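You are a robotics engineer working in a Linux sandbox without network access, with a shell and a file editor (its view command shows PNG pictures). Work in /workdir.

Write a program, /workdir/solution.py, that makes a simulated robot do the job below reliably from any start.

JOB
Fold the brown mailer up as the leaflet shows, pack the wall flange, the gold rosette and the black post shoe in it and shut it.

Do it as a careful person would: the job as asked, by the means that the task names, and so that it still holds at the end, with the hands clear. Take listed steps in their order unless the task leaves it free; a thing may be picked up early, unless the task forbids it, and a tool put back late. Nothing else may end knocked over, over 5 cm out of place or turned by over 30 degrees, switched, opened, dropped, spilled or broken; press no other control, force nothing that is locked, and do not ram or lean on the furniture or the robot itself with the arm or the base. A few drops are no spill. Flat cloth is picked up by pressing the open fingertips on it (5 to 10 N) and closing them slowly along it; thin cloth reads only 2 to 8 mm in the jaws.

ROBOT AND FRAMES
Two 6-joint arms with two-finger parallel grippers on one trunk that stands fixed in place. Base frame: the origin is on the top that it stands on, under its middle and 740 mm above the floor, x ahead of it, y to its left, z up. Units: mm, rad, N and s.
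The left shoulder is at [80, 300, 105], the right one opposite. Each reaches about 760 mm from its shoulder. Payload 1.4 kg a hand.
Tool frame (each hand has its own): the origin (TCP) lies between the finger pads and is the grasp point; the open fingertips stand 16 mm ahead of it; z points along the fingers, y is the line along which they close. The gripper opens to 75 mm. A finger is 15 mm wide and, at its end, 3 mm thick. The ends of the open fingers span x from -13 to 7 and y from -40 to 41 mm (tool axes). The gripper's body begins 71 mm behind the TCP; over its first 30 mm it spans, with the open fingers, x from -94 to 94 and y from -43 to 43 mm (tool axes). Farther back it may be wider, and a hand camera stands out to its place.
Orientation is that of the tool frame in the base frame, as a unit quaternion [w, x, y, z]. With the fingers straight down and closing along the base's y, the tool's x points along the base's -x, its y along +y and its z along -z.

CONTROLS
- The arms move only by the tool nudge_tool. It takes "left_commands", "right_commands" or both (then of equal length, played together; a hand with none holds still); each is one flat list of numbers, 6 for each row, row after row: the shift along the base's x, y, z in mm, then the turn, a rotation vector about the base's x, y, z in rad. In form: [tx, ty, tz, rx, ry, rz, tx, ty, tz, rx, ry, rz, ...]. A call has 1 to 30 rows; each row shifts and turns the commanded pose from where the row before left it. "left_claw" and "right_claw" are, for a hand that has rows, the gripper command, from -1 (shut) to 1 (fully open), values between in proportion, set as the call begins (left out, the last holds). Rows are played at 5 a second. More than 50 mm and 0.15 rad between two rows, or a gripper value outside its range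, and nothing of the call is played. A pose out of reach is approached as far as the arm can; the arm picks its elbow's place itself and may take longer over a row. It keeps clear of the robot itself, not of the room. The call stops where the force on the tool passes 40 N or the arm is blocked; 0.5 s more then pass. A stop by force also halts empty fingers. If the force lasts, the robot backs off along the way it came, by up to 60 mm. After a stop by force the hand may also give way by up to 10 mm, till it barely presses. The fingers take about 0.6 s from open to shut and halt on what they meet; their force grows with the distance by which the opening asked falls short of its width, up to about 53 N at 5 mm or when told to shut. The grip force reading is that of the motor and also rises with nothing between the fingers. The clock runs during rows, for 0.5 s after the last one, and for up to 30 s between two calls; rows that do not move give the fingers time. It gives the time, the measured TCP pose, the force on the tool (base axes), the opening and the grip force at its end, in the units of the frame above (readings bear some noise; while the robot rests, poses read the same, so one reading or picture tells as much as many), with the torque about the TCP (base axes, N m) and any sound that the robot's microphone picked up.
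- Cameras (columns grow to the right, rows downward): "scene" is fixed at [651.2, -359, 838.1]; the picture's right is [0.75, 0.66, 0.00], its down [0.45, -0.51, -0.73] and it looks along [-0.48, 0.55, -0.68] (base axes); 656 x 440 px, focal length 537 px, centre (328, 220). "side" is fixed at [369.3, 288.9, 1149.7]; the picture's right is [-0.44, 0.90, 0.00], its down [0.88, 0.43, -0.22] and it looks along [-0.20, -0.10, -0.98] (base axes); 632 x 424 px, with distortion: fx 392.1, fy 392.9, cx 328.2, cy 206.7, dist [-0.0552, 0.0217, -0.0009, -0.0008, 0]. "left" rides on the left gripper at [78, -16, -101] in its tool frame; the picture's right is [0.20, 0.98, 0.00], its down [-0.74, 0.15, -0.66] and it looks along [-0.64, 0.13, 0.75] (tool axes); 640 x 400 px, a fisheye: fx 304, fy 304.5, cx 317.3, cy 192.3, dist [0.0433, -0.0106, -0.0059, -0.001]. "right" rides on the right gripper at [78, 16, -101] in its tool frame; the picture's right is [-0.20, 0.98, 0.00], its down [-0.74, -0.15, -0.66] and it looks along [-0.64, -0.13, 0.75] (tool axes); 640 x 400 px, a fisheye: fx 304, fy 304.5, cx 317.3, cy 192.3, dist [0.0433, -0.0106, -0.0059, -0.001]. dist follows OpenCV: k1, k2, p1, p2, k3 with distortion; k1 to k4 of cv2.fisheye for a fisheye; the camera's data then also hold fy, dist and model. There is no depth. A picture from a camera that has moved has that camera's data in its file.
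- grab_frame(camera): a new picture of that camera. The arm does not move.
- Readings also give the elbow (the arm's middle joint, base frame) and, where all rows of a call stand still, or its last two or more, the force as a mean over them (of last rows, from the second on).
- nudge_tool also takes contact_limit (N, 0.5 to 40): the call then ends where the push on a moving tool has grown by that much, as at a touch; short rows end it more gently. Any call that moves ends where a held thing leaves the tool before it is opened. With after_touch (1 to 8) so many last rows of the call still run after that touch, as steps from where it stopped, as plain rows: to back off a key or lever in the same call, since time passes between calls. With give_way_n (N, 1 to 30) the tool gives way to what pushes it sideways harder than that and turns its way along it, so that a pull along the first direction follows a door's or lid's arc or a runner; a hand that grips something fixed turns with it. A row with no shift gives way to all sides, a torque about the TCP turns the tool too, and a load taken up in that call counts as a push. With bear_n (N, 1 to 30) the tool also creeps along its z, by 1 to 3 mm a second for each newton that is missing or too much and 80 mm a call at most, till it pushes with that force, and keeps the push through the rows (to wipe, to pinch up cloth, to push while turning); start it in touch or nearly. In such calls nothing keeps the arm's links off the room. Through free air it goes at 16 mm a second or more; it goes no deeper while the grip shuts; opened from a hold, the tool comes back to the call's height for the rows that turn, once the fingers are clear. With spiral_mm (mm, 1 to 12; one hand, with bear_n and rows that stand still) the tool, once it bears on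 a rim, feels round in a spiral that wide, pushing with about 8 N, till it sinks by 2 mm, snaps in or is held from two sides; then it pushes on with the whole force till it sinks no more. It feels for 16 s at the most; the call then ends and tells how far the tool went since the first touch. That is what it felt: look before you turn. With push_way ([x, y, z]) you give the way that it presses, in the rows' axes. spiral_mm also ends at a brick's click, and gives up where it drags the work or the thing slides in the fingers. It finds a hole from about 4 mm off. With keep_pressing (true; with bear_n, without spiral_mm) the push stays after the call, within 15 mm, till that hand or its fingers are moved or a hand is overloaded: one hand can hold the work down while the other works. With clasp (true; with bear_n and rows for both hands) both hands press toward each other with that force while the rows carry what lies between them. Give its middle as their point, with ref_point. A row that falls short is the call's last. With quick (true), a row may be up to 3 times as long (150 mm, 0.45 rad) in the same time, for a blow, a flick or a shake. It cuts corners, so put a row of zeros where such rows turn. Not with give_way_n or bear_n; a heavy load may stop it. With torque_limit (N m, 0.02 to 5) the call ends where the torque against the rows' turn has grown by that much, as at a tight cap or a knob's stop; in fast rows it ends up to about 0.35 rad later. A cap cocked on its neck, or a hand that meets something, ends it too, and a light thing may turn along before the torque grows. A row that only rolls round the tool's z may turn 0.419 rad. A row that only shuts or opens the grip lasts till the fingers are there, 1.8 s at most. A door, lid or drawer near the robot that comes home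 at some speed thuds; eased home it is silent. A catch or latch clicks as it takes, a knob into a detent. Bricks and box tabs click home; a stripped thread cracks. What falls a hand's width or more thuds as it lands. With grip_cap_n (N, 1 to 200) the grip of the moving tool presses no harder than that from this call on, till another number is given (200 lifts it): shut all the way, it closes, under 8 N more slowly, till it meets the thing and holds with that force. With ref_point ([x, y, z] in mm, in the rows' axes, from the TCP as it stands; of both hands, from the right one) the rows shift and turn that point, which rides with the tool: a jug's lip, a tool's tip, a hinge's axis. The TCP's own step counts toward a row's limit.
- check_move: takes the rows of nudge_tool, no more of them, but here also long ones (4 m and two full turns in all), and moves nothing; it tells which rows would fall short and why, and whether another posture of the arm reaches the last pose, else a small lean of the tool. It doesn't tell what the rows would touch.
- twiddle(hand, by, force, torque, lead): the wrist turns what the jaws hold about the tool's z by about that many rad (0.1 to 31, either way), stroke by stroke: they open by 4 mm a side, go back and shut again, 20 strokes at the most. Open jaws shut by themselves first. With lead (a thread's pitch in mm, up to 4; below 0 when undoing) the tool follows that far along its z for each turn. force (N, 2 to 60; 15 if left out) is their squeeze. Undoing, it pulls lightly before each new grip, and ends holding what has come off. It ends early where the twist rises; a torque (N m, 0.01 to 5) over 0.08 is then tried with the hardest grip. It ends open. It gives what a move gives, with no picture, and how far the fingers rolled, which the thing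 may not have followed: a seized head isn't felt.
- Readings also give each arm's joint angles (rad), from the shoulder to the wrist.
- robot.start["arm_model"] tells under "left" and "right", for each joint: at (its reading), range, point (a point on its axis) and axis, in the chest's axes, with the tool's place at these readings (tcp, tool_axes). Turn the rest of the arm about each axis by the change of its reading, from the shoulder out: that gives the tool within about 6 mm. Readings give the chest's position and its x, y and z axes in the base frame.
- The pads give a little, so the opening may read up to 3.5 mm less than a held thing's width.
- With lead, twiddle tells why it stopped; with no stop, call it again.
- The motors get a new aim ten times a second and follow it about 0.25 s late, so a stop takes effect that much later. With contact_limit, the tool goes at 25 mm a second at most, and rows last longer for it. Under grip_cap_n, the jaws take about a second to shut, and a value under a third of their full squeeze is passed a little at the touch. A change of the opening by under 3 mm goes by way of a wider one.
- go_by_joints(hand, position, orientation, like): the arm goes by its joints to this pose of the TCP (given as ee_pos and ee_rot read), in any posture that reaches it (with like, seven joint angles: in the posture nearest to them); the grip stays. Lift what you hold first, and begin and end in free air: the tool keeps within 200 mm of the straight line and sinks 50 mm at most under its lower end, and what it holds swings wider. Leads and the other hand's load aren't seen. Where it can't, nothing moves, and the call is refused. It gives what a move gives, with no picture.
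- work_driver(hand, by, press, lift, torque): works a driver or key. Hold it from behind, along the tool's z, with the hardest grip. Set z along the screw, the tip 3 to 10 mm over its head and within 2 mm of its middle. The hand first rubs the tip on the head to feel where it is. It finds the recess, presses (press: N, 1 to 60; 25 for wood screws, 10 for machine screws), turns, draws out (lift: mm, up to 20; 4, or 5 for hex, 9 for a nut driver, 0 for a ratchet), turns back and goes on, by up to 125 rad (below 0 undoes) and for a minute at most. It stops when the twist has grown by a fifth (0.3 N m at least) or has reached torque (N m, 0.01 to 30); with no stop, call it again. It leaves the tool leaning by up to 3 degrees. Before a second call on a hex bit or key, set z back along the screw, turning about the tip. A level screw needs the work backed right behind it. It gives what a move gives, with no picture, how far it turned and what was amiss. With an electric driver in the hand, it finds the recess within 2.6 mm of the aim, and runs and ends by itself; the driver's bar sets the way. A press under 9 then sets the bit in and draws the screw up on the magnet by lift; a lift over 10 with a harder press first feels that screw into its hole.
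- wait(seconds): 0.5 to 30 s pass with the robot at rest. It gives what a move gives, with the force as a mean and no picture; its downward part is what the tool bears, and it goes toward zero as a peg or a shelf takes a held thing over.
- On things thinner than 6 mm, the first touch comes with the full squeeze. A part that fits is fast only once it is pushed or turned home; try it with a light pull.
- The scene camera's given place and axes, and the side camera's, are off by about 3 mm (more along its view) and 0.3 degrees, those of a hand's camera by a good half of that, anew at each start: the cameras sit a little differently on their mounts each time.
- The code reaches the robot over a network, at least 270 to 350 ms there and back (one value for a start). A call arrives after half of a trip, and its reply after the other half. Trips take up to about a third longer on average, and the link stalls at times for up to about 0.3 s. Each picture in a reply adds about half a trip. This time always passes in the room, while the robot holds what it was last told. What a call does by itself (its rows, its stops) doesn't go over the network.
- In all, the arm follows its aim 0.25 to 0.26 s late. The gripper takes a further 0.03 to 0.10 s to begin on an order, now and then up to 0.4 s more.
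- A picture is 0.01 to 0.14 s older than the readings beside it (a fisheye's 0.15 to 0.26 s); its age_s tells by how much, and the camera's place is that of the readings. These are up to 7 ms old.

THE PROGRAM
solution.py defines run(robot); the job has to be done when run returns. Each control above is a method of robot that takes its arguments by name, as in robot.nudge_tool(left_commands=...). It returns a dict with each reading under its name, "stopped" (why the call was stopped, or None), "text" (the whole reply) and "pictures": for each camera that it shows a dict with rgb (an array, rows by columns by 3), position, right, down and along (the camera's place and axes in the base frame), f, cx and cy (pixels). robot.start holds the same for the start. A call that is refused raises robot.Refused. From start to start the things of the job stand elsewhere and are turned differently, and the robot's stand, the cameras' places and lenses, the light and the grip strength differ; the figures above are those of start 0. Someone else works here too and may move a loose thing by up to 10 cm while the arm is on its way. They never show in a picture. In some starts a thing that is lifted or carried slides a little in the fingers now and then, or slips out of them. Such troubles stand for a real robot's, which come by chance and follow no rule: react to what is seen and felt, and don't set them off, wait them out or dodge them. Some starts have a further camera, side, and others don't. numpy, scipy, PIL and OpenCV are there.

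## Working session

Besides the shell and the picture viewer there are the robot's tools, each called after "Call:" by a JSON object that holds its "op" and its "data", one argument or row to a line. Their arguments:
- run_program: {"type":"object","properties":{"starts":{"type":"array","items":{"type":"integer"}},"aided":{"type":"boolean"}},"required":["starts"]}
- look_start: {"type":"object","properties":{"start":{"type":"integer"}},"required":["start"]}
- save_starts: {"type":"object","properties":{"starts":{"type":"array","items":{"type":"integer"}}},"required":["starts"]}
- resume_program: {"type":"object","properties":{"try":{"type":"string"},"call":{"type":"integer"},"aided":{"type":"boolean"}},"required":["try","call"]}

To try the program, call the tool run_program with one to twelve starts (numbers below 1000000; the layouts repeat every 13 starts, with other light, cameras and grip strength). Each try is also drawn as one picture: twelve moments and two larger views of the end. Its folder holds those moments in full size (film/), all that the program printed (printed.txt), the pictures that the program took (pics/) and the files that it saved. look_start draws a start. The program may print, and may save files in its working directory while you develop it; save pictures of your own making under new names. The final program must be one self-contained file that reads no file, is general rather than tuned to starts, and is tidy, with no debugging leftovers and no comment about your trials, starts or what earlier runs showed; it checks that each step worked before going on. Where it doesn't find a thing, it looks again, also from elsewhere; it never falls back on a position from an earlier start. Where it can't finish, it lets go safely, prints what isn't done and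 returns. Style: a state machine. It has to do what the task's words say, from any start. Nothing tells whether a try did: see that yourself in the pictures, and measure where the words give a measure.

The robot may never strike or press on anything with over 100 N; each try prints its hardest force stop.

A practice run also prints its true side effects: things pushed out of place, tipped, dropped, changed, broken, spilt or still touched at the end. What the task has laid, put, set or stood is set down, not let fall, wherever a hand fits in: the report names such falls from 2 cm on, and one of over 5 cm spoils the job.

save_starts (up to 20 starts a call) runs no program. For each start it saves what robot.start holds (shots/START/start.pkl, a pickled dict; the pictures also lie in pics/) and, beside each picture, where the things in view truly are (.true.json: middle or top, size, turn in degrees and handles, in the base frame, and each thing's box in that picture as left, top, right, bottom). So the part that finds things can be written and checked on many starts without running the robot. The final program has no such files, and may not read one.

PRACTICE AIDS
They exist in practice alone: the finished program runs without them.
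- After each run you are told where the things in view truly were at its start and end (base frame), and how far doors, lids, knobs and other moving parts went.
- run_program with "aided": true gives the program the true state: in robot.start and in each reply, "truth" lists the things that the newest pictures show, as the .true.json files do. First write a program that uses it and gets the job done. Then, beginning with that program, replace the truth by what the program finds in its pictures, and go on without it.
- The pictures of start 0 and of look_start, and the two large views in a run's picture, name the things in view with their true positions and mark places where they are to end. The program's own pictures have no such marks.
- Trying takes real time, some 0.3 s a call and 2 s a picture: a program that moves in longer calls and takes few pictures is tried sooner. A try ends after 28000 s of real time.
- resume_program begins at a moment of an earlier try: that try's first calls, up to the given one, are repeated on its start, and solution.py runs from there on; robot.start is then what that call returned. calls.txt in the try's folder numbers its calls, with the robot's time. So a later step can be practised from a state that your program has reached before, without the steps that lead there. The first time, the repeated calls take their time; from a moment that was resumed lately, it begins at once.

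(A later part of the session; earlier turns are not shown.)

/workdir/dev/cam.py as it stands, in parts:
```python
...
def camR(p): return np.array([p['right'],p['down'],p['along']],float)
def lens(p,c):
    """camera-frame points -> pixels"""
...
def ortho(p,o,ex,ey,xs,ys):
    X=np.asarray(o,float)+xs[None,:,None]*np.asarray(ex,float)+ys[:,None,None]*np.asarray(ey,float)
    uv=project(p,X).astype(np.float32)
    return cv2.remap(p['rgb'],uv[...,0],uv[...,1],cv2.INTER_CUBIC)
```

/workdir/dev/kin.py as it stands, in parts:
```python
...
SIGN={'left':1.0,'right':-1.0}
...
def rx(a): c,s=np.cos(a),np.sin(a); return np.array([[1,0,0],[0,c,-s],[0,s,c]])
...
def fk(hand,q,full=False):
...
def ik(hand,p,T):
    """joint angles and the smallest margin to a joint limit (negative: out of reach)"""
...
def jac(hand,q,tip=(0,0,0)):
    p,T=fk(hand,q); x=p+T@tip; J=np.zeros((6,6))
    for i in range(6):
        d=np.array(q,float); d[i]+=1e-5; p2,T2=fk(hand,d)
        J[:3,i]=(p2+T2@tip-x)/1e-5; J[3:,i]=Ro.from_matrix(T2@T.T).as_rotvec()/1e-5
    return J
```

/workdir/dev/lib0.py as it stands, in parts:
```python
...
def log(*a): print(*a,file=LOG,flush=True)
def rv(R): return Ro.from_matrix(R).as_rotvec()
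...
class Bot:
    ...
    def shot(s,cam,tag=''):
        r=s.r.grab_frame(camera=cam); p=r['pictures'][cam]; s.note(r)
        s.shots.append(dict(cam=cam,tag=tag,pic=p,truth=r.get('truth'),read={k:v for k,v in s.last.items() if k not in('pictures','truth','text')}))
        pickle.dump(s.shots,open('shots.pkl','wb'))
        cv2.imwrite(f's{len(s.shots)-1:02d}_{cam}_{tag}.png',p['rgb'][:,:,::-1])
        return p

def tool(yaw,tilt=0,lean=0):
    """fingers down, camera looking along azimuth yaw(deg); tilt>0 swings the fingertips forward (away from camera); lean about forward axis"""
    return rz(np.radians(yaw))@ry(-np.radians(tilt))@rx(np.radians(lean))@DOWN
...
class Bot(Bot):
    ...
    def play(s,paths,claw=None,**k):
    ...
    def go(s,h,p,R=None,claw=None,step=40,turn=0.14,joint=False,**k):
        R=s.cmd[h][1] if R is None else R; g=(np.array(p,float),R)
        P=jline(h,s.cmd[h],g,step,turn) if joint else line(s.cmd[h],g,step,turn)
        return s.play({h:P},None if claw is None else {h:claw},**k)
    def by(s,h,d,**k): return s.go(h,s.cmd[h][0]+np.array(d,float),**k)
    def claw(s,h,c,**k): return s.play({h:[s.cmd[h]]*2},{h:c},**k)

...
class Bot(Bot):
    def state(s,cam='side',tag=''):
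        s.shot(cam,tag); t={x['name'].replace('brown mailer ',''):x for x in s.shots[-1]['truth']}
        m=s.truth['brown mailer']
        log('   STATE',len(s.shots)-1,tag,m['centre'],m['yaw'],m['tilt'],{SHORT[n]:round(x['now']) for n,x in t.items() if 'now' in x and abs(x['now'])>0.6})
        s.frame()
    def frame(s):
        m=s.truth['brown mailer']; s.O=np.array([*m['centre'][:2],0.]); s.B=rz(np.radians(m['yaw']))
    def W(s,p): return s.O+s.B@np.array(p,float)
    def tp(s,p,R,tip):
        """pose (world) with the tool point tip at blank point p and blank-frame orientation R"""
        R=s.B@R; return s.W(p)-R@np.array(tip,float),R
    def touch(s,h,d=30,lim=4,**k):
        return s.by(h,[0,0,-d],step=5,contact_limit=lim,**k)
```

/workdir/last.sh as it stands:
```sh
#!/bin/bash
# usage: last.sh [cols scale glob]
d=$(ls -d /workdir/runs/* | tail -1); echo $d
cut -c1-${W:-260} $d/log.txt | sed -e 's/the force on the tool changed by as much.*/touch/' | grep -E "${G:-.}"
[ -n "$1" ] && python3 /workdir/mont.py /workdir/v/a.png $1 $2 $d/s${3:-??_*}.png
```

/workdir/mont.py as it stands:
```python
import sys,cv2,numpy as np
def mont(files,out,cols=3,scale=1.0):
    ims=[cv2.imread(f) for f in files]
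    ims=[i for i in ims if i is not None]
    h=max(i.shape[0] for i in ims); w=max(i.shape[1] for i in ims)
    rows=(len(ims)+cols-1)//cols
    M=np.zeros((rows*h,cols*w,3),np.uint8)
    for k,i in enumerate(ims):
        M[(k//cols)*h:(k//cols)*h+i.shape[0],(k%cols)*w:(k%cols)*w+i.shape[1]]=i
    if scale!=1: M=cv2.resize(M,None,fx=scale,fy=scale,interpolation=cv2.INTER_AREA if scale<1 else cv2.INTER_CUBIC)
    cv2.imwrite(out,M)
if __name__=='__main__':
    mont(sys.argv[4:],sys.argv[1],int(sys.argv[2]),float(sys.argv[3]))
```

```bash
cd /workdir; cat solution.py; cat dev/t2.py; cat start0/pics/000_scene.true.json 2>/dev/null | head -c 6000; ls start0/pics shots/0 shots/0/pics
```

```text
import sys; sys.path.insert(0,'/workdir/dev')
from lib0 import *
def run(robot):
    b=Bot(robot); b.frame()
    L,R='left','right'
    for p,T in (([330,200,40],tool(-20)),([250,200,40],tool(40,20))):
        b.go(L,p,T,joint=True,claw=-1); b.touch(L); b.by(L,[0,0,-25]); c=b.cmd[L]
        for d in ([20,0,0],[-20,0,0],[0,20,0],[0,-20,0],[35,0,0],[0,0,0]): b.go(L,c[0]+d,step=8)
        for w in ([0,0,.15],[0,0,-.15],[.12,0,0],[0,.12,0],[0,-.12,0],[0,0,0]): b.go(L,c[0],rot(w)@c[1])
        b.by(L,[0,0,80])
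import pickle,json,glob
from cam import *
from kin import *
from scipy.ndimage import map_coordinates
half=[(0,-117),(7,-120),(10,-127),(95,-127),(122,-126),(147,-108),(147,-58),(98,-57),(169,-56.5),(169,-53),(176,-53),(246,-49),(246,49),(176,53),(169,53),(169,56.5),(98,57),(147,58),(147,108),(122,126),(90,128),(108,136),(127,150),(149,178),(149,207),(88,231),(87,237),(83,237),(81,285),(77,296),(66,301),(0,301)]
import sys,os
if os.path.exists('half.json'): half=json.load(open('half.json'))
poly=np.array(half+[(-x,y) for x,y in half[::-1]],float)
pts=[];nr=[]
for a,b in zip(poly,np.roll(poly,-1,0)):
    L=np.linalg.norm(b-a)
    if L<8: continue
    d=(b-a)/L
    for t in np.arange(3,L-2,4):
        q=a+d*t
        if 50<abs(q[1])<60 and 95<abs(q[0])<150: continue
        pts.append([*q,3]); nr.append([d[1],-d[0],0])
pts=np.array(pts); nr=np.array(nr)
def fit(p,O,B):
    g=cv2.GaussianBlur(p['rgb'].astype(np.float32),(0,0),0.8); g=np.log(g[...,0]+g[...,1]+10)
    dark=cv2.dilate(((p['rgb'][...,0].astype(int)-p['rgb'][...,2]<18)).astype(np.uint8),np.ones((5,5)))
    R=camR(p)@B; c=B.T@(p['position']-O); R0,c0=R.copy(),c.copy()
    for rng in (25,25,16,10,6,4,3,2,2):
        f=lambda x,X: lens(p,(X-c-x[:3])@(R@Ro.from_rotvec(x[3:]/200).as_matrix().T).T)
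        z=np.zeros(6); uv=f(z,pts); t=f(z,pts+np.cross([0,0,1],nr))-uv; n=np.stack([t[:,1],-t[:,0]],1); n/=np.linalg.norm(n,axis=1)[:,None]+1e-9
        n*=np.sign(((f(z,pts+nr)-uv)*n).sum(1))[:,None]
        s=np.arange(-rng,rng+.1,.25); S=uv[:,None]+s[None,:,None]*n[:,None]
        G=lambda S:map_coordinates(g,[S[...,1],S[...,0]],order=1,mode='nearest')
        e=G(S-n[:,None])-G(S+n[:,None]); D=map_coordinates(dark,[S[...,1],S[...,0]],order=0,mode='constant',cval=1); e[D>0]=0
        k=e.argmax(1); r=s[k]; ok=(e.max(1)>0.12)&(k>0)&(k<len(s)-1)
        J=np.stack([((f(np.eye(6)[i]*.1,pts)-uv)*n).sum(1)*10 for i in range(6)],1)[ok]; r=r[ok]; x=np.zeros(6)
        for it in range(15):
            w=1/(1+((r-J@x)/max(.6,rng/5))**2)**2 if it else np.ones(len(r))
            x=np.linalg.solve(J.T@(J*w[:,None])+np.eye(6)*(.02*rng**2 if rng>8 else .01),J.T@(w*r))
        c=c+x[:3]; R=R@Ro.from_rotvec(x[3:]/200).as_matrix().T
    q=dict(p); q['position']=c; q['right'],q['down'],q['along']=R
    return q,ok.sum(),np.median(abs(r)),B@(c-c0),np.degrees(B@Ro.from_matrix(R.T@R0).as_rotvec()),dark
np.set_printoptions(precision=1,suppress=True)
acc=[];O=np.array([132,-75,0.]);B=rz(np.radians(-97))
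xs=np.arange(-270,270,1/3);ys=np.arange(320,-150,-1/3)
for run,idx in(('004',range(6)),('005',(0,1,3,5,7,9,11,13))):
  S=pickle.load(open(glob.glob(f'../runs/{run}*/shots.pkl')[0],'rb'))
  for i in idx:
    q,n,res,dc,dr,dark=fit(S[i]['pic'],O,B)
    rd=S[i]['read']; p=S[i]['pic']
    tcp=B@(q['position']+camR(q).T@(camR(p)@(rd['left_ee_pos']-p['position'])))+O
    print(run,i,n,res,'dcam',dc,'rot',dr,'dtcp',tcp-rd['left_ee_pos'])
    im=ortho(q,[0,0,3],[1,0,0],[0,1,0],xs,ys).astype(np.float32)
    X=np.stack([*np.meshgrid(xs,ys),np.full((len(ys),len(xs)),3)],-1); uv=project(q,X).astype(np.float32)
    v=cv2.remap(1-dark,uv[...,0],uv[...,1],0)*(q['position'][2]/np.linalg.norm(X-q['position'],axis=-1)**2)**4
    if run=='004': acc.append((im*v[...,None],v))
m=sum(a for a,v in acc)/(sum(v for a,v in acc)[...,None]+1e-30)
m=m.astype(np.uint8)[:,:,::-1].copy()
for x,y in poly: cv2.circle(m,(int((x+270)*3),int((320-y)*3)),2,(0,0,255),-1)
cv2.imwrite('../v/b.png',m)
shots/0:
pics
start.pkl

shots/0/pics:
000_left.json
000_left.png
000_left.true.json
000_right.json
000_right.png
000_right.true.json
000_scene.json
000_scene.png
000_scene.true.json
000_side.json
000_side.png
000_side.true.json

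start0/pics:
000_left.json
000_left.png
000_right.json
000_right.png
000_scene.json
000_scene.png
000_side.json
000_side.png
```

View /workdir/start0/pics/000_scene.png

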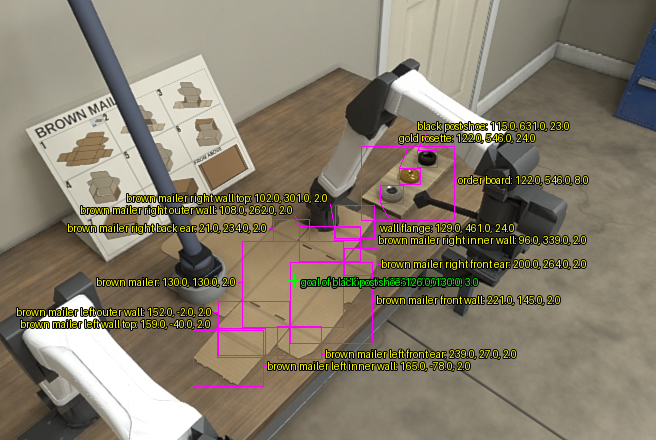

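View /workdir/start0/pics/000_side.png

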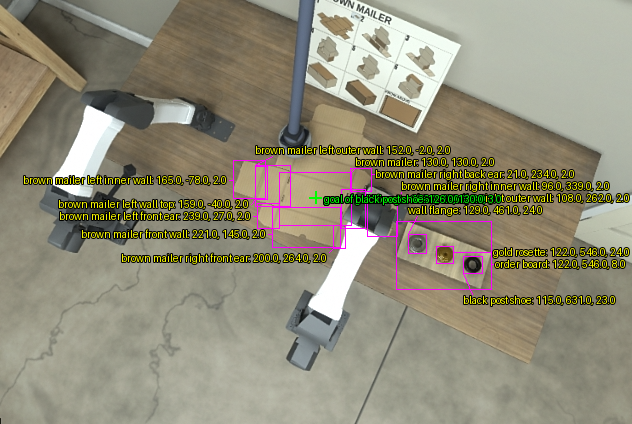

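```bash
cd /workdir; cat lay.py; ls v; python3 -c "
import json
for t in json.load(open('shots/0/pics/000_side.true.json')): print(t)
" | cut -c1-420
```

```text
import json,glob,pickle,sys
for s in map(int,sys.argv[1:]):
    th={}
    for f in glob.glob(f'shots/{s}/pics/*.true.json'):
        for t in json.load(open(f))['things']: th[t['name']]=t
    d=pickle.load(open(f'shots/{s}/start.pkl','rb'))
    print('==',s,list(d['pictures']),d['left_ee_pos'],d['right_ee_pos'],'scene',d['pictures']['scene']['position'],d['pictures']['scene']['f'], 'side', d['pictures'].get('side',{}).get('position'))
    for n in sorted(th):
        t=th[n]
        if 'moves' in t and s not in (11,12,7): 
            continue
        print('  ',n,{k:v for k,v in t.items() if k not in('name','box','tilt','moves')})
a.png
b.png
c.png
time_s
things
```

```bash
cd /workdir; cat > dev/t4.py <<'E'
import pickle,json,glob,sys
sys.path.insert(0,'/workdir/dev')
from cam import *
ims=[]
for s in range(13):
    d=pickle.load(open(f'/workdir/shots/{s}/start.pkl','rb')); p=d['pictures']['side']
    xs=np.arange(750,-750,-3.2); ys=np.arange(600,-400,-3.2)
    im=ortho(p,[0,0,0],[0,1,0],[1,0,0],xs,ys)[:,:,::-1].copy()
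    for y in (300,-300): cv2.circle(im,(int((750-y)/3.2),int(540/3.2)),4,(0,0,255),-1)
    cv2.circle(im,(int(750/3.2),int(600/3.2)),4,(0,255,255),-1)
    cv2.putText(im,str(s),(5,25),0,.9,(0,255,255),2)
    ims.append(im)
ims+= [ims[0]*0]*3
cv2.imwrite('/workdir/v/a.png',np.vstack([np.hstack(ims[i:i+4]) for i in range(0,16,4)]))
E
python3 dev/t4.py; python3 - <<'E'
import json,glob
for s in range(13):
    th={}
    for f in glob.glob(f'/workdir/shots/{s}/pics/*.true.json'):
        for t in json.load(open(f))['things']: th[t['name']]=t
    m=th['brown mailer']; b=th.get('order board',{})
    print(s,m['centre'],m['yaw'],'board',b.get('centre'),b.get('yaw'),[n for n in th if 'mailer' not in n])
E
```

```text
0 [130.0, 130.0, 2.0] 99.0 board [122.0, 546.0, 8.0] 5.0 ['wall flange', 'gold rosette', 'black post shoe', 'order board']
1 [143.0, 98.0, 2.0] 81.0 board None None ['wall flange', 'gold rosette', 'black post shoe']
2 [150.0, 129.0, 2.0] 65.0 board [169.0, 593.0, 8.0] 158.0 ['wall flange', 'gold rosette', 'black post shoe', 'order board']
3 [183.0, 190.0, 2.0] 95.0 board None None ['wall flange', 'gold rosette', 'black post shoe']
4 [144.0, 111.0, 2.0] 84.0 board None None ['wall flange', 'gold rosette', 'black post shoe']
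5 [152.0, 105.0, 2.0] 64.0 board [101.0, 552.0, 8.0] -129.0 ['wall flange', 'gold rosette', 'black post shoe', 'order board']
6 [136.0, 138.0, 2.0] 83.0 board None None ['wall flange', 'gold rosette', 'black post shoe']
7 [115.0, -113.0, 2.0] -91.0 board [199.0, -502.0, 8.0] -167.0 ['wall flange', 'gold rosette', 'black post shoe', 'leaflet', 'order board']
8 [136.0, 109.0, 2.0] -100.0 board [266.0, -207.0, 8.0] -10.0 ['wall flange', 'gold rosette', 'black post shoe', 'order board', 'leaflet']
9 [184.0, 225.0, 2.0] 94.0 board None None ['wall flange', 'gold rosette', 'black post shoe']
10 [169.0, 93.0, 2.0] 106.0 board [171.0, 502.0, 8.0] 173.0 ['wall flange', 'gold rosette', 'black post shoe', 'order board']
11 [140.0, 79.0, 2.0] -74.0 board [307.0, -273.0, 8.0] 25.0 ['wall flange', 'gold rosette', 'black post shoe', 'order board', 'leaflet']
12 [132.0, -75.0, 2.0] -97.0 board [243.0, -500.0, 8.0] -122.0 ['wall flange', 'gold rosette', 'black post shoe', 'order board', 'leaflet']
```

View /workdir/v/a.png

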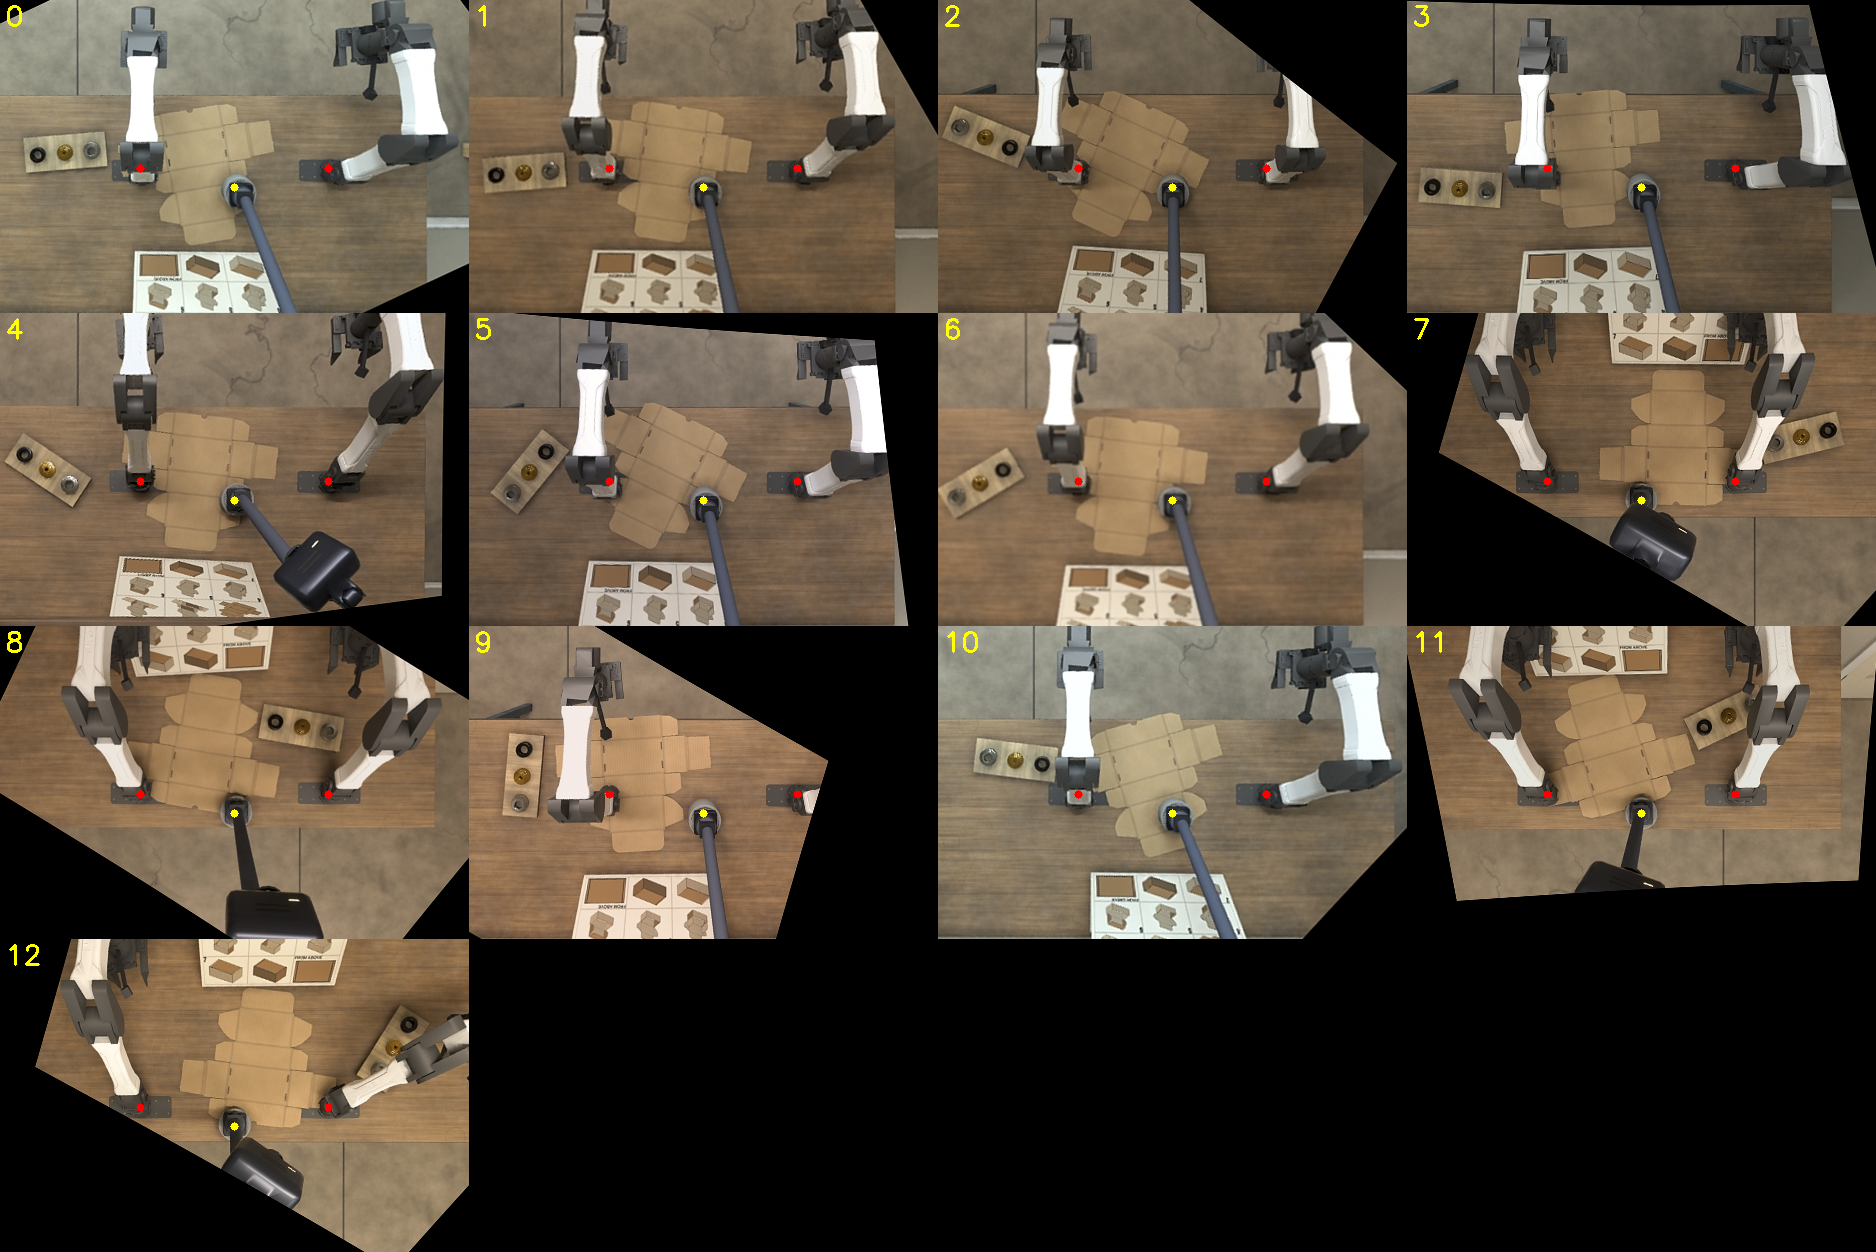

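```bash
cd /workdir; cat > dev/lib1.py <<'E'
from lib0 import *
from cam import *
from scipy.ndimage import map_coordinates
KQ=np.array([80,80,80,10,10,10.])
half=[(0,-117),(7,-120),(10,-127),(95,-127),(95,-125.5),(123,-123.5),(147,-108.5),(147,-63),(143,-59.5),(98,-57),(169,-57.5),(169,-53),(176,-53),(245,-48),(245,-41),(248.5,-41),(248.5,-19),(245,-19),(245,19),(248.5,19),(248.5,41),(245,41),(245,48),(176,53),(169,53),(169,57.5),(98,57),(143,59.5),(147,63),(147,108.5),(123,123.5),(95,125.5),(87,130.5),(97,132),(108,136.5),(120,144),(127,150),(140,165),(149,177.5),(149,208),(87,229.5),(87,237),(82.5,237),(82.5,281),(77,295),(62.5,301),(0,301)]
poly=np.array(half+[(-x,y) for x,y in half[::-1]],float)
pts=[];nr=[]
for a,b in zip(poly,np.roll(poly,-1,0)):
    L=np.linalg.norm(b-a)
    if L<8: continue
    d=(b-a)/L
    for t in np.arange(3,L-2,4):
        q=a+d*t
        if 50<abs(q[1])<60 and 95<abs(q[0])<150: continue
        pts.append([*q,3]); nr.append([d[1],-d[0],0])
pts=np.array(pts); nr=np.array(nr)
def fitflat(p,O,B):
    g=cv2.GaussianBlur(p['rgb'].astype(np.float32),(0,0),0.8); g=np.log(g[...,0]+g[...,1]+10)
    dark=cv2.dilate(((p['rgb'][...,0].astype(int)-p['rgb'][...,2]<18)).astype(np.uint8),np.ones((5,5)))
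    R=camR(p)@B; c=B.T@(p['position']-O)
    for rng in (25,25,16,10,6,4,3,2,2):
        f=lambda x,X: lens(p,(X-c-x[:3])@(R@Ro.from_rotvec(x[3:]/200).as_matrix().T).T)
        z=np.zeros(6); uv=f(z,pts); t=f(z,pts+np.cross([0,0,1],nr))-uv; n=np.stack([t[:,1],-t[:,0]],1); n/=np.linalg.norm(n,axis=1)[:,None]+1e-9
        n*=np.sign(((f(z,pts+nr)-uv)*n).sum(1))[:,None]
        s=np.arange(-rng,rng+.1,.25); S=uv[:,None]+s[None,:,None]*n[:,None]
        G=lambda S:map_coordinates(g,[S[...,1],S[...,0]],order=1,mode='nearest')
        e=G(S-n[:,None])-G(S+n[:,None]); D=map_coordinates(dark,[S[...,1],S[...,0]],order=0,mode='constant',cval=1); e[D>0]=0
        k=e.argmax(1); r=s[k]; ok=(e.max(1)>0.12)&(k>0)&(k<len(s)-1)
        J=np.stack([((f(np.eye(6)[i]*.1,pts)-uv)*n).sum(1)*10 for i in range(6)],1)[ok]; r=r[ok]; x=np.zeros(6)
        for it in range(15):
            w=1/(1+((r-J@x)/max(.6,rng/5))**2)**2 if it else np.ones(len(r))
            x=np.linalg.solve(J.T@(J*w[:,None])+np.eye(6)*(.02*rng**2 if rng>8 else .01),J.T@(w*r))
        c=c+x[:3]; R=R@Ro.from_rotvec(x[3:]/200).as_matrix().T
    return c,R,ok.sum(),np.median(abs(r))
def loaded(h,pose,F,tip=(0,0,0),M=(0,0,0)):
    q,m=ik(h,*pose); J=jac(h,q,tip)
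    return fk(h,q+(J[:3].T@np.asarray(F,float)/1000+J[3:].T@np.asarray(M,float))/KQ)
class Bot(Bot):
    def __init__(s,robot):
        super().__init__(robot); s.fix={h:(np.zeros(3),np.eye(3)) for h in SIGN}
    def calib(s,h):
        """tool-frame correction: true = read * fix"""
        s.last=s.r.wait(seconds=0.5); p=s.shot(h,'cal'); c,R,n,res=fitflat(p,s.O,s.B)
        D=(s.B@R.T)@camR(p); pr,Rr=s.pose(h)
        pt=s.W(c)+D@(pr-p['position']); Rt=D@Rr
        s.fix[h]=(Rr.T@(pt-pr),Rr.T@Rt)
        log('   CAL',h,n,round(res,2),pt-pr,np.degrees(rv(D)))
    def true(s,h):
        p,R=s.pose(h); d,E=s.fix[h]; return p+R@d,R@E
    def aim(s,h,pose,F=None,tip=(0,0,0)):
        d,E=s.fix[h]; R=pose[1]@E.T; g=(pose[0]-R@d,R)
        return g if F is None else loaded(h,g,F,tip)
    def tipat(s,h,tip):
        p,R=s.true(h); return s.B.T@(p+R@np.array(tip,float)-s.O)
E
cat > solution.py <<'E'
import sys; sys.path.insert(0,'/workdir/dev')
from lib1 import *
def run(robot):
    b=Bot(robot); b.frame()
    L,R='left','right'; h=R
    b.go(L,[250,380,130],tool(20))
    T0=tool(180)   # blank frame; camera looks along -X ; tool y = -Y
    top=np.array([-3,37.5,16.]); edge=np.array([-3,-37.5,16.])
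    b.go(h,*b.tp([20,232,70],T0,top),joint=True); b.calib(h)
    def pose(phi,z=3,y=231,w=75,F=None):
        t=np.array([-3,w/2,16.])
        return b.aim(h,b.tp([0,y,z],rx(np.radians(phi))@T0,t),F,t)
    b.go(h,*pose(-2.4,20)); b.calib(h)
    b.go(h,*pose(-2.4,8),step=8)
    log(b.tipat(h,top),b.tipat(h,edge))
    b.go(h,*pose(-3,3,F=[0,0,-14]),step=6)
    log(b.tipat(h,top),b.tipat(h,edge))
    b.shot(h,'down')
    r=b.play({h:[b.cmd[h]]*8},{h:-1},grip_cap_n=10); w=r[h+'_gripper_width']
    t=[-3,w/2,16]; log(w,r[h+'_grip_force'],b.tipat(h,t)); y=b.tipat(h,t)[1]
    b.state(); b.shot(h,'pinch')
    y=b.tipat(h,t)[1]
    r=b.play({h:[pose(a,3,y,w,[0,0,-12]) for a in np.arange(4,61,7)]}); log(r[h+'_gripper_width'])
    b.state(); b.shot(h,'up'); b.state()
    b.claw(h,1); b.by(h,[-40,0,60]); b.state(); b.r.wait(seconds=10); b.state()
E
```

```text
(no output)
```

Call:
{"op": "run_program", "data": {
  "starts": [12],
  "aided": true
}}

```text
start 12: the program ran to its end; ended at 43 s after 22 calls; force stops 0; side effects: none; picture: runs/014_start12/film.png
truly, at the start (base frame, mm): brown mailer middle [132.0, -75.0, 2.0], turned -97.0 degrees; wall flange middle [171.0, -455.0, 24.0], turned -122.0 degrees; brown mailer inside top [136.0, -76.0, 3.0], turned -97.0 degrees; gold rosette middle [243.0, -500.0, 24.0], turned -122.0 degrees; black post shoe middle [315.0, -545.0, 23.0], turned -122.0 degrees; order board middle [243.0, -500.0, 8.0], turned -122.0 degrees; brown mailer left lid wing middle [326.0, 16.0, 2.0], turned to 0.0 degrees (shut 90.0, open 0.0); brown mailer left inner wall middle [157.0, 134.0, 2.0], turned to 0.0 degrees (shut 90.0, open 0.0); brown mailer left back ear middle [236.0, 33.0, 2.0], turned to 0.0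 degrees (shut 90.0, open 0.0); brown mailer left wall top middle [152.0, 96.0, 2.0], turned to 0.0 degrees (shut 90.0, open 0.0); brown mailer left outer wall middle [148.0, 58.0, 2.0], turned to -0.0 degrees (shut 90.0, open 0.0); brown mailer right inner wall middle [108.0, -285.0, 2.0], turned to 0.0 degrees (shut 90.0, open 0.0); brown mailer right wall top middle [112.0, -247.0, 2.0], turned to 0.0 degrees (shut 90.0, open 0.0); brown mailer lid middle [314.0, -97.0, 2.0], turned to -0.0 degrees (shut 90.0, open 0.0); brown mailer tuck flap middle [400.0, -107.0, 2.0], turned to -0.0 degrees (shut 90.0, open 0.0); leaflet middle [540.0, -106.0, 133.0], turned -89.0 degrees
truly, at the end (base frame, mm): brown mailer middle [111.0, -75.0, 2.0], turned -98.0 degrees; wall flange middle [171.0, -455.0, 24.0], turned -122.0 degrees; brown mailer inside top [115.0, -75.0, 3.0], turned -98.0 degrees; gold rosette middle [243.0, -500.0, 24.0], turned -122.0 degrees; black post shoe middle [315.0, -545.0, 23.0], turned -122.0 degrees; brown mailer lid middle [292.0, -100.0, 2.0], turned to -0.0 degrees (shut 90.0, open 0.0); brown mailer tuck flap middle [377.0, -112.0, 9.0], turned to 12.6 degrees (shut 90.0, open 0.0); brown mailer right lid wing middle [276.0, -212.0, 2.0], turned to 0.1 degrees (shut 90.0, open 0.0); brown mailer back wall middle [203.0, -88.0, 2.0], turned to -0.0 degrees (shut 90.0, open 0.0); brown mailer left lid wing middle [307.0, 12.0, 2.0], turned to 0.1 degrees (shut 90.0, open 0.0); brown mailer right back ear middle [184.0, -206.0, 2.0], turned to 0.0 degrees (shut 90.0, open 0.0); brown mailer left back ear middle [218.0, 32.0, 2.0], turned to 0.1 degrees (shut 90.0, open 0.0); leaflet middle [540.0, -106.0, 133.0], turned -89.0 degrees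; brown mailer right outer wall middle [93.0, -207.0, 2.0], turned to 0.0 degrees (shut 90.0, open 0.0); brown mailer left outer wall middle [130.0, 58.0, 2.0], turned to -0.0 degrees (shut 90.0, open 0.0); brown mailer right wall top middle [87.0, -246.0, 2.0], turned to -0.0 degrees (shut 90.0, open 0.0)
truly, parts that move: brown mailer left lid wing turns from 90 (shut) to 0 (open) degrees: 0 at the start, 0 to 0.1 on the way, 0.1 at the end; brown mailer left inner wall turns from 90 (shut) to 0 (open) degrees: 0 at the start, 0 to 0 on the way, -0 at the end; brown mailer left back ear turns from 90 (shut) to 0 (open) degrees: 0 at the start, 0 to 0.1 on the way, 0.1 at the end; brown mailer left wall top turns from 90 (shut) to 0 (open) degrees: 0 at the start, 0 to 0 on the way, 0 at the end; brown mailer left outer wall turns from 90 (shut) to 0 (open) degrees: -0 at the start, -0 to -0 on the way, -0 at the end; brown mailer right inner wall turns from 90 (shut) to 0 (open) degrees: 0 at the start, 0 to 0 on the way, 0 at the end; brown mailer right wall top turns from 90 (shut) to 0 (open) degrees: 0 at the start, 0 to 0 on the way, -0 at the end; brown mailer lid turns from 90 (shut) to 0 (open) degrees: -0 at the start, -0.1 to -0 on the way, -0 at the end
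```

```bash
cd /workdir; ./last.sh 4 0.6
```

```text
/workdir/runs/014_start12
1 L[253.  381.2 128.1] F[2 0 1] w75 R[ 188.3 -630.2  117.2] F[ 0  0 -1] w75 
2 L[253.3 381.3 127.9] F[1 0 1] w75 R[ 394.8 -128.4   87.2] F[-2 -1  0] w75 
   CAL right 163 0.25 [-6.3 -1.3 -1.4] [-0.2 -2.7 -3.1]
3 L[253.3 381.1 127.9] F[ 1 -1  0] w75 R[ 402.9 -112.    36.4] F[-1 -1  0] w75 
   CAL right 140 0.25 [-4.4  0.  -1.8] [-0.8 -2.6 -2.8]
4 L[253.2 381.1 127.9] F[1 0 0] w75 R[ 403.5 -110.6   27.7] F[0 1 1] w75 
[ -0.2 231.4  11.3] [ -0.2 306.3   8.5]
5 L[253.2 381.1 127.9] F[-1  1 -1] w75 R[ 404.6 -110.6   15.6] F[-5 -2 10] w75 
[ -0.4 232.4  -0.7] [ -0.3 307.4  -3.6]
6 L[253.  381.  127.8] F[2 0 1] w75 R[ 407.6 -109.9   15.4] F[ 0  0 11] w60 
59.5 6.6 [ -1.4 243.2  -1.4]
   STATE 3  [135.0, -76.0, 2.0] -97.0 0 {}
7 L[252.9 381.  127.8] F[ 0  0 -1] w75 R[ 370.6 -106.2   26.1] F[3 0 8] w40 
40.2
   STATE 5  [133.0, -76.0, 2.0] -97.0 0 {'tuck': 13}
   STATE 7  [132.0, -77.0, 2.0] -97.0 0 {'tuck': 13}
8 L[252.8 381.  127.8] F[1 0 0] w75 R[ 374.8 -111.6   39.9] F[ 2  1 10] w74 
9 L[252.8 381.  127.8] F[ 1 -1  0] w75 R[ 314.3 -122.8   54.8] F[ 2  0 -2] w75 
   STATE 8  [111.0, -75.0, 2.0] -98.0 0 {'tuck': 13}
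   STATE 9  [111.0, -75.0, 2.0] -98.0 0 {'tuck': 13}
```

View /workdir/v/a.png

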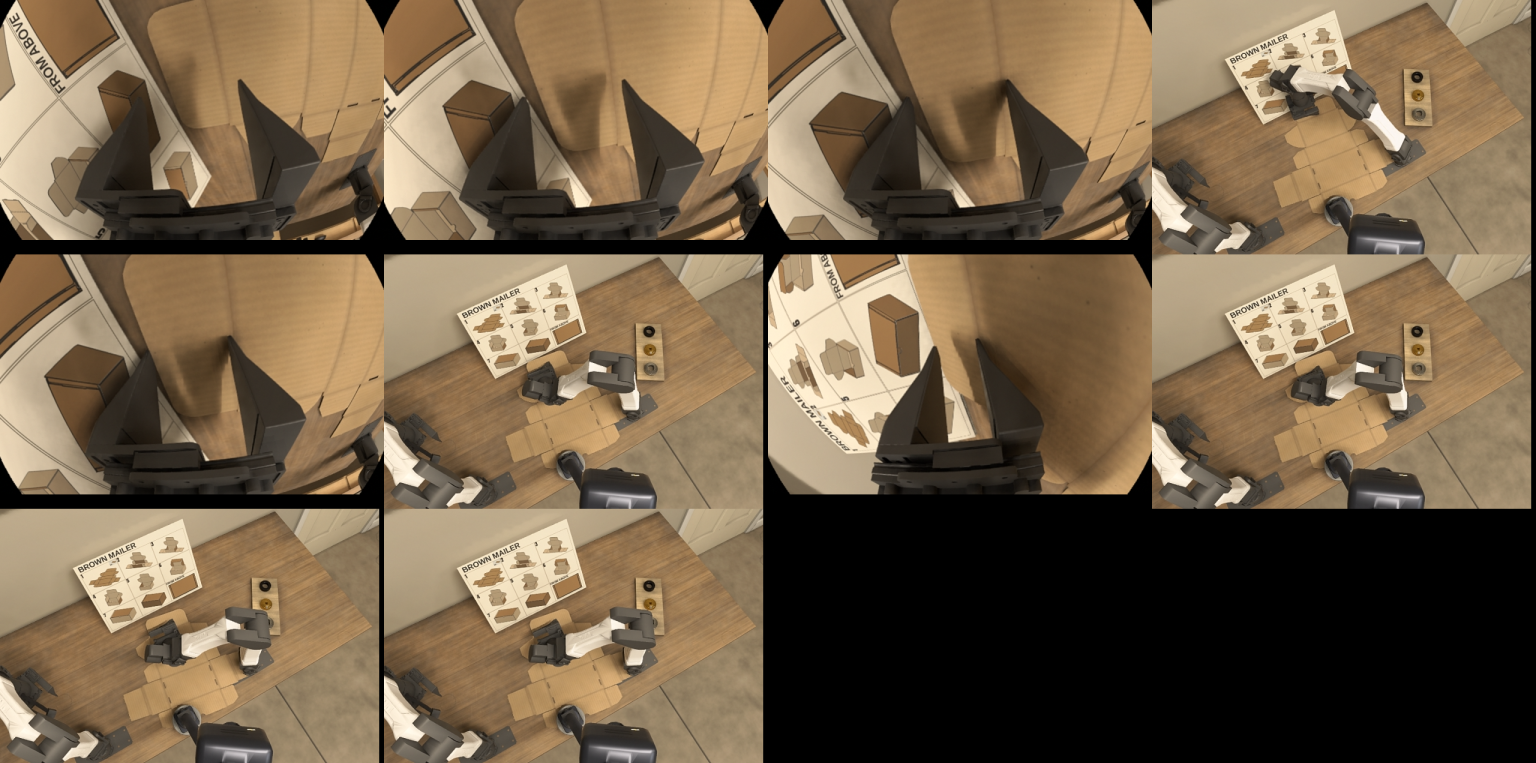

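```bash
cd /workdir; cat > solution.py <<'E'
import sys; sys.path.insert(0,'/workdir/dev')
from lib1 import *
def run(robot):
    b=Bot(robot); b.frame()
    L,R='left','right'; h=R
    b.go(L,[250,380,130],tool(20))
    T0=tool(180)   # blank frame; camera looks along -X ; tool y = -Y
    top=np.array([-3,37.5,16.]); edge=np.array([-3,-37.5,16.])
    b.go(h,*b.tp([20,232,70],T0,top),joint=True); b.calib(h)
    def pose(phi,z=3,y=231,w=75,F=None):
        t=np.array([-3,w/2,16.])
        return b.aim(h,b.tp([0,y,z],rx(np.radians(phi))@T0,t),F,t)
    b.go(h,*pose(-2.4,20)); b.calib(h)
    b.go(h,*pose(-2.4,8),step=8)
    b.go(h,*pose(-2.4,3,F=[0,0,-22]),step=6)
    log(b.tipat(h,top),b.tipat(h,edge))
    r=b.play({h:[b.cmd[h]]*5},{h:-1},grip_cap_n=5); w=r[h+'_gripper_width']
    t=[-3,w/2,16]; log(w,r[h+'_grip_force'],b.tipat(h,t)); y=b.tipat(h,t)[1]
    r=b.play({h:[pose(a,3,y,w,[0,0,-20]) for a in np.arange(4,55,7)]}); log(r[h+'_gripper_width'])
    b.state(); b.shot(h,'up'); b.state()
    b.claw(h,1); b.by(h,[0,0,70]); b.state()
    b.go(h,*b.aim(h,b.tp([0,310,90],T0,edge)))
    b.go(L,*b.tp([0,70,60],tool(0),[0,0,16]),joint=True); b.touch(L,70); b.play({L:[b.cmd[L]]*8},bear_n=18,keep_pressing=True)
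    b.state()
    def arc(a,r=45): return b.aim(h,b.tp([0,237.3+r*np.cos(np.radians(a))+1.5,r*np.sin(np.radians(a))],T0,edge))
    b.go(h,*b.aim(h,b.tp([0,308,10],T0,edge)))
    for a in (45,70,90,110,130,150,170):
        b.play({h:[arc(x) for x in np.arange(max(20,a-50),a+1,5)]}); b.r.wait(seconds=.5); b.state(tag=str(a))
        b.play({h:[arc(x) for x in np.arange(a,max(15,a-51),-10)]}); b.state(tag='free')
    b.r.wait(seconds=30); b.state()
    b.shot(h)
E
```

```text
(no output)
```

Call:
{"op": "run_program", "data": {
  "starts": [12],
  "aided": true
}}

```text
start 12: the program crashed; ended at 54 s after 37 calls; force stops 0; side effects: none; picture: runs/015_start12/film.png
truly, at the start (base frame, mm): brown mailer middle [132.0, -75.0, 2.0], turned -97.0 degrees; wall flange middle [171.0, -455.0, 24.0], turned -122.0 degrees; brown mailer inside top [136.0, -76.0, 3.0], turned -97.0 degrees; gold rosette middle [243.0, -500.0, 24.0], turned -122.0 degrees; black post shoe middle [315.0, -545.0, 23.0], turned -122.0 degrees; order board middle [243.0, -500.0, 8.0], turned -122.0 degrees; brown mailer left lid wing middle [326.0, 16.0, 2.0], turned to 0.0 degrees (shut 90.0, open 0.0); brown mailer left inner wall middle [157.0, 134.0, 2.0], turned to 0.0 degrees (shut 90.0, open 0.0); brown mailer left back ear middle [236.0, 33.0, 2.0], turned to 0.0 degrees (shut 90.0, open 0.0); brown mailer left wall top middle [152.0, 96.0, 2.0], turned to 0.0 degrees (shut 90.0, open 0.0); brown mailer left outer wall middle [148.0, 58.0, 2.0], turned to -0.0 degrees (shut 90.0, open 0.0); brown mailer right inner wall middle [108.0, -285.0, 2.0], turned to 0.0 degrees (shut 90.0, open 0.0); brown mailer right wall top middle [112.0, -247.0, 2.0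], turned to 0.0 degrees (shut 90.0, open 0.0); brown mailer lid middle [314.0, -97.0, 2.0], turned to -0.0 degrees (shut 90.0, open 0.0); brown mailer tuck flap middle [400.0, -107.0, 2.0], turned to -0.0 degrees (shut 90.0, open 0.0); leaflet middle [540.0, -106.0, 133.0], turned -89.0 degrees
truly, at the end (base frame, mm): brown mailer middle [121.0, -77.0, 2.0], turned -99.0 degrees; wall flange middle [171.0, -455.0, 24.0], turned -122.0 degrees; brown mailer inside top [125.0, -77.0, 3.0], turned -99.0 degrees; gold rosette middle [243.0, -500.0, 24.0], turned -122.0 degrees; black post shoe middle [315.0, -545.0, 23.0], turned -122.0 degrees; brown mailer tuck flap middle [385.0, -116.0, 15.0], turned to 25.1 degrees (shut 90.0, open 0.0); brown mailer lid middle [302.0, -104.0, 2.0], turned to 0.0 degrees (shut 90.0, open 0.0); brown mailer left lid wing middle [318.0, 8.0, 2.0], turned to 0.1 degrees (shut 90.0, open 0.0); brown mailer left back ear middle [229.0, 29.0, 2.0], turned to 0.1 degrees (shut 90.0, open 0.0); brown mailer right lid wing middle [285.0, -216.0, 2.0], turned to 0.1 degrees (shut 90.0, open 0.0); leaflet middle [540.0, -106.0, 133.0], turned -89.0 degrees; brown mailer back wall middle [213.0, -91.0, 2.0], turned to -0.0 degrees (shut 90.0, open 0.0); brown mailer left wall top middle [147.0, 94.0, 2.0], turned to -0.0 degrees (shut 90.0, open 0.0); brown mailer left inner wall middle [153.0, 132.0, 2.0], turned to 0.0 degrees (shut 90.0, open 0.0); brown mailer left outer wall middle [141.0, 56.0, 2.0], turned to 0.0 degrees (shut 90.0, open 0.0); brown mailer right back ear middle [193.0, -209.0, 2.0], turned to 0.0 degrees (shut 90.0, open 0.0)
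truly, parts that move: brown mailer left lid wing turns from 90 (shut) to 0 (open) degrees: 0 at the start, 0 to 0.1 on the way, 0.1 at the end; brown mailer left inner wall turns from 90 (shut) to 0 (open) degrees: 0 at the start, 0 to 0 on the way, 0 at the end; brown mailer left back ear turns from 90 (shut) to 0 (open) degrees: 0 at the start, 0 to 0.1 on the way, 0.1 at the end; brown mailer left wall top turns from 90 (shut) to 0 (open) degrees: 0 at the start, 0 to 0 on the way, -0 at the end; brown mailer left outer wall turns from 90 (shut) to 0 (open) degrees: -0 at the start, -0 to -0 on the way, 0 at the end; brown mailer right inner wall turns from 90 (shut) to 0 (open) degrees: 0 at the start, 0 to 0 on the way, 0 at the end; brown mailer right wall top turns from 90 (shut) to 0 (open) degrees: 0 at the start, 0 to 0 on the way, 0 at the end; brown mailer lid turns from 90 (shut) to 0 (open) degrees: -0 at the start, -0.1 to -0 on the way, 0 at the end
Traceback (most recent call last):
  File "solution.py", line 29, in run
    b.play({h:[arc(x) for x in np.arange(a,max(15,a-51),-10)]}); b.state(tag='free')
    ~~~~~~^^^^^^^^^^^^^^^^^^^^^^^^^^^^^^^^^^^^^^^^^^^^^^^^^^^^^
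  File "/workdir/dev/lib0.py", line 65, in play
    r=s.call(**a,**k)
  File "/workdir/dev/lib0.py", line 18, in call
    r=s.r.nudge_tool(**k); s.last=r; s.n+=1
Refused: row 1 steps farther than a row can; nothing moved
```

```bash
cd /workdir; ./last.sh 4 0.6 '0[2-9]_*'
```

```text
/workdir/runs/015_start12
1 L[253.  381.2 128.1] F[2 0 1] w75 R[ 188.3 -630.2  117.2] F[ 0  0 -1] w75 
2 L[253.3 381.3 127.9] F[1 0 1] w75 R[ 394.8 -128.4   87.2] F[-2 -1  0] w75 
   CAL right 163 0.25 [-6.3 -1.3 -1.4] [-0.2 -2.7 -3.1]
3 L[253.3 381.1 127.9] F[ 1 -1  0] w75 R[ 402.9 -112.    36.4] F[-1 -1  0] w75 
   CAL right 140 0.25 [-4.4  0.  -1.8] [-0.8 -2.6 -2.8]
4 L[253.2 381.1 127.9] F[1 0 0] w75 R[ 403.5 -110.6   27.7] F[0 1 1] w75 
5 L[253.2 381.1 127.8] F[-1  1 -1] w75 R[ 404.5 -110.5   14.4] F[-6 -2 18] w75 
[ -0.4 232.5  -2.3] [ -0.3 307.4  -4.6]
6 L[253.  381.  127.8] F[ 0 -1  0] w75 R[ 407.2 -110.4   14.6] F[ 1  0 19] w61 
61.2 9.7 [ -0.6 242.1  -2.5]
7 L[252.9 381.  127.8] F[0 0 1] w75 R[ 379.7 -107.7   32.5] F[ 5  0 16] w61 
61.1
   STATE 2  [136.0, -76.0, 2.0] -97.0 0 {'tuck': 53}
   STATE 4  [136.0, -76.0, 2.0] -97.0 0 {'tuck': 53}
8 L[252.9 381.  127.8] F[1 1 0] w75 R[ 382.1 -108.6   36.8] F[ 3  0 17] w73 
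9 L[252.8 381.  127.8] F[1 0 0] w75 R[ 333.1 -134.    37.4] F[ 1 -1 -1] w75 
   STATE 5  [121.0, -77.0, 2.0] -99.0 0 {'tuck': 25}
10 L[252.8 381.  127.8] F[0 0 1] w75 R[ 394.1 -124.5  107.1] F[-3 -2 -2] w75 
11 L[326.5  77.  113.4] F[-1  1  1] w75 R[ 394.5 -124.4  107.5] F[-1 -1 -1] w75 {'left hand out of reach, approached as far as the arm can': 'row 13 (row 13: the arm would meet the other arm; short by 33.0 mm and 0.122 rad)'}
12 L[326.   77.4  80.5] F[0 0 0] w75 R[ 394.6 -124.4  107.5] F[-1  0  0] w75 {'left hand out of reach, approached as far as the arm can': 'row 8 (row 8: the arm would meet the other arm; short by 5.0 mm and 0.0 rad)'}
13 L[326.   77.5  80.5] F[0 0 0] w75 R[ 394.6 -124.4  107.5] F[ 0 -1 -1] w75 {'left hand out of reach, approached as far as the arm can': "row 1 (row 1: the arm would meet the robot's body; short by 0.0 mm and 0.0 rad)"}
   STATE 6  [121.0, -77.0, 2.0] -99.0 0 {'tuck': 25}
14 L[329.   74.7  69.2] F[-1  0  0] w75 R[ 392.7 -125.2   55.3] F[0 0 0] w75 {'right hand out of reach, approached as far as the arm can': 'row 3 (row 3: the arm would meet the other arm; short by 26.0 mm and 0.0 rad)'}
15 L[328.9  74.8  69.1] F[0 0 0] w75 R[ 386.5 -124.9   46.8] F[2 0 1] w75 {'right hand out of reach, approached as far as the arm can': 'row 1 (row 1: the arm would meet the other arm; short by 27.0 mm and 0.017 rad)'}
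   STATE 7 45 [121.0, -77.0, 2.0] -99.0 0 {'tuck': 25}
16 L[328.8  74.9  68.9] F[1 1 2] w75 R[ 382.7 -124.2   46.7] F[1 0 0] w75 {'right hand out of reach, approached as far as the arm can': 'row 1 (row 1: the arm would meet the other arm; short by 28.0 mm and 0.0 rad)'}
   STATE 8 free [121.0, -77.0, 2.0] -99.0 0 {'tuck': 25}
17 L[328.7  75.   68.7] F[0 0 1] w75 R[ 382.8 -124.1   46.5] F[1 0 0] w75 {'right hand out of reach, approached as far as the arm can': 'row 1 (row 1: the arm would meet the other arm; short by 23.0 mm and 0.017 rad)'}
   STATE 9 70 [121.0, -77.0, 2.0] -99.0 0 {'tuck': 25}
18 L[328.6  75.   68.4] F[0 0 1] w75 R[ 382.7 -124.1   46.5] F[1 0 0] w75 {'right hand out of reach, approached as far as the arm can': 'row 1 (row 1: the arm would meet the other arm; short by 46.0 mm and 0.017 rad)'}
   STATE 10 free [121.0, -77.0, 2.0] -99.0 0 {'tuck': 25}
19 L[328.5  75.1  68.3] F[ 0 -1  1] w75 R[ 382.7 -124.1   46.5] F[0 0 0] w75 {'right hand out of reach, approached as far as the arm can': 'row 1 (row 1: the arm would meet the other arm; short by 26.0 mm and 0.017 rad)'}
   STATE 11 90 [121.0, -77.0, 2.0] -99.0 0 {'tuck': 25}
```

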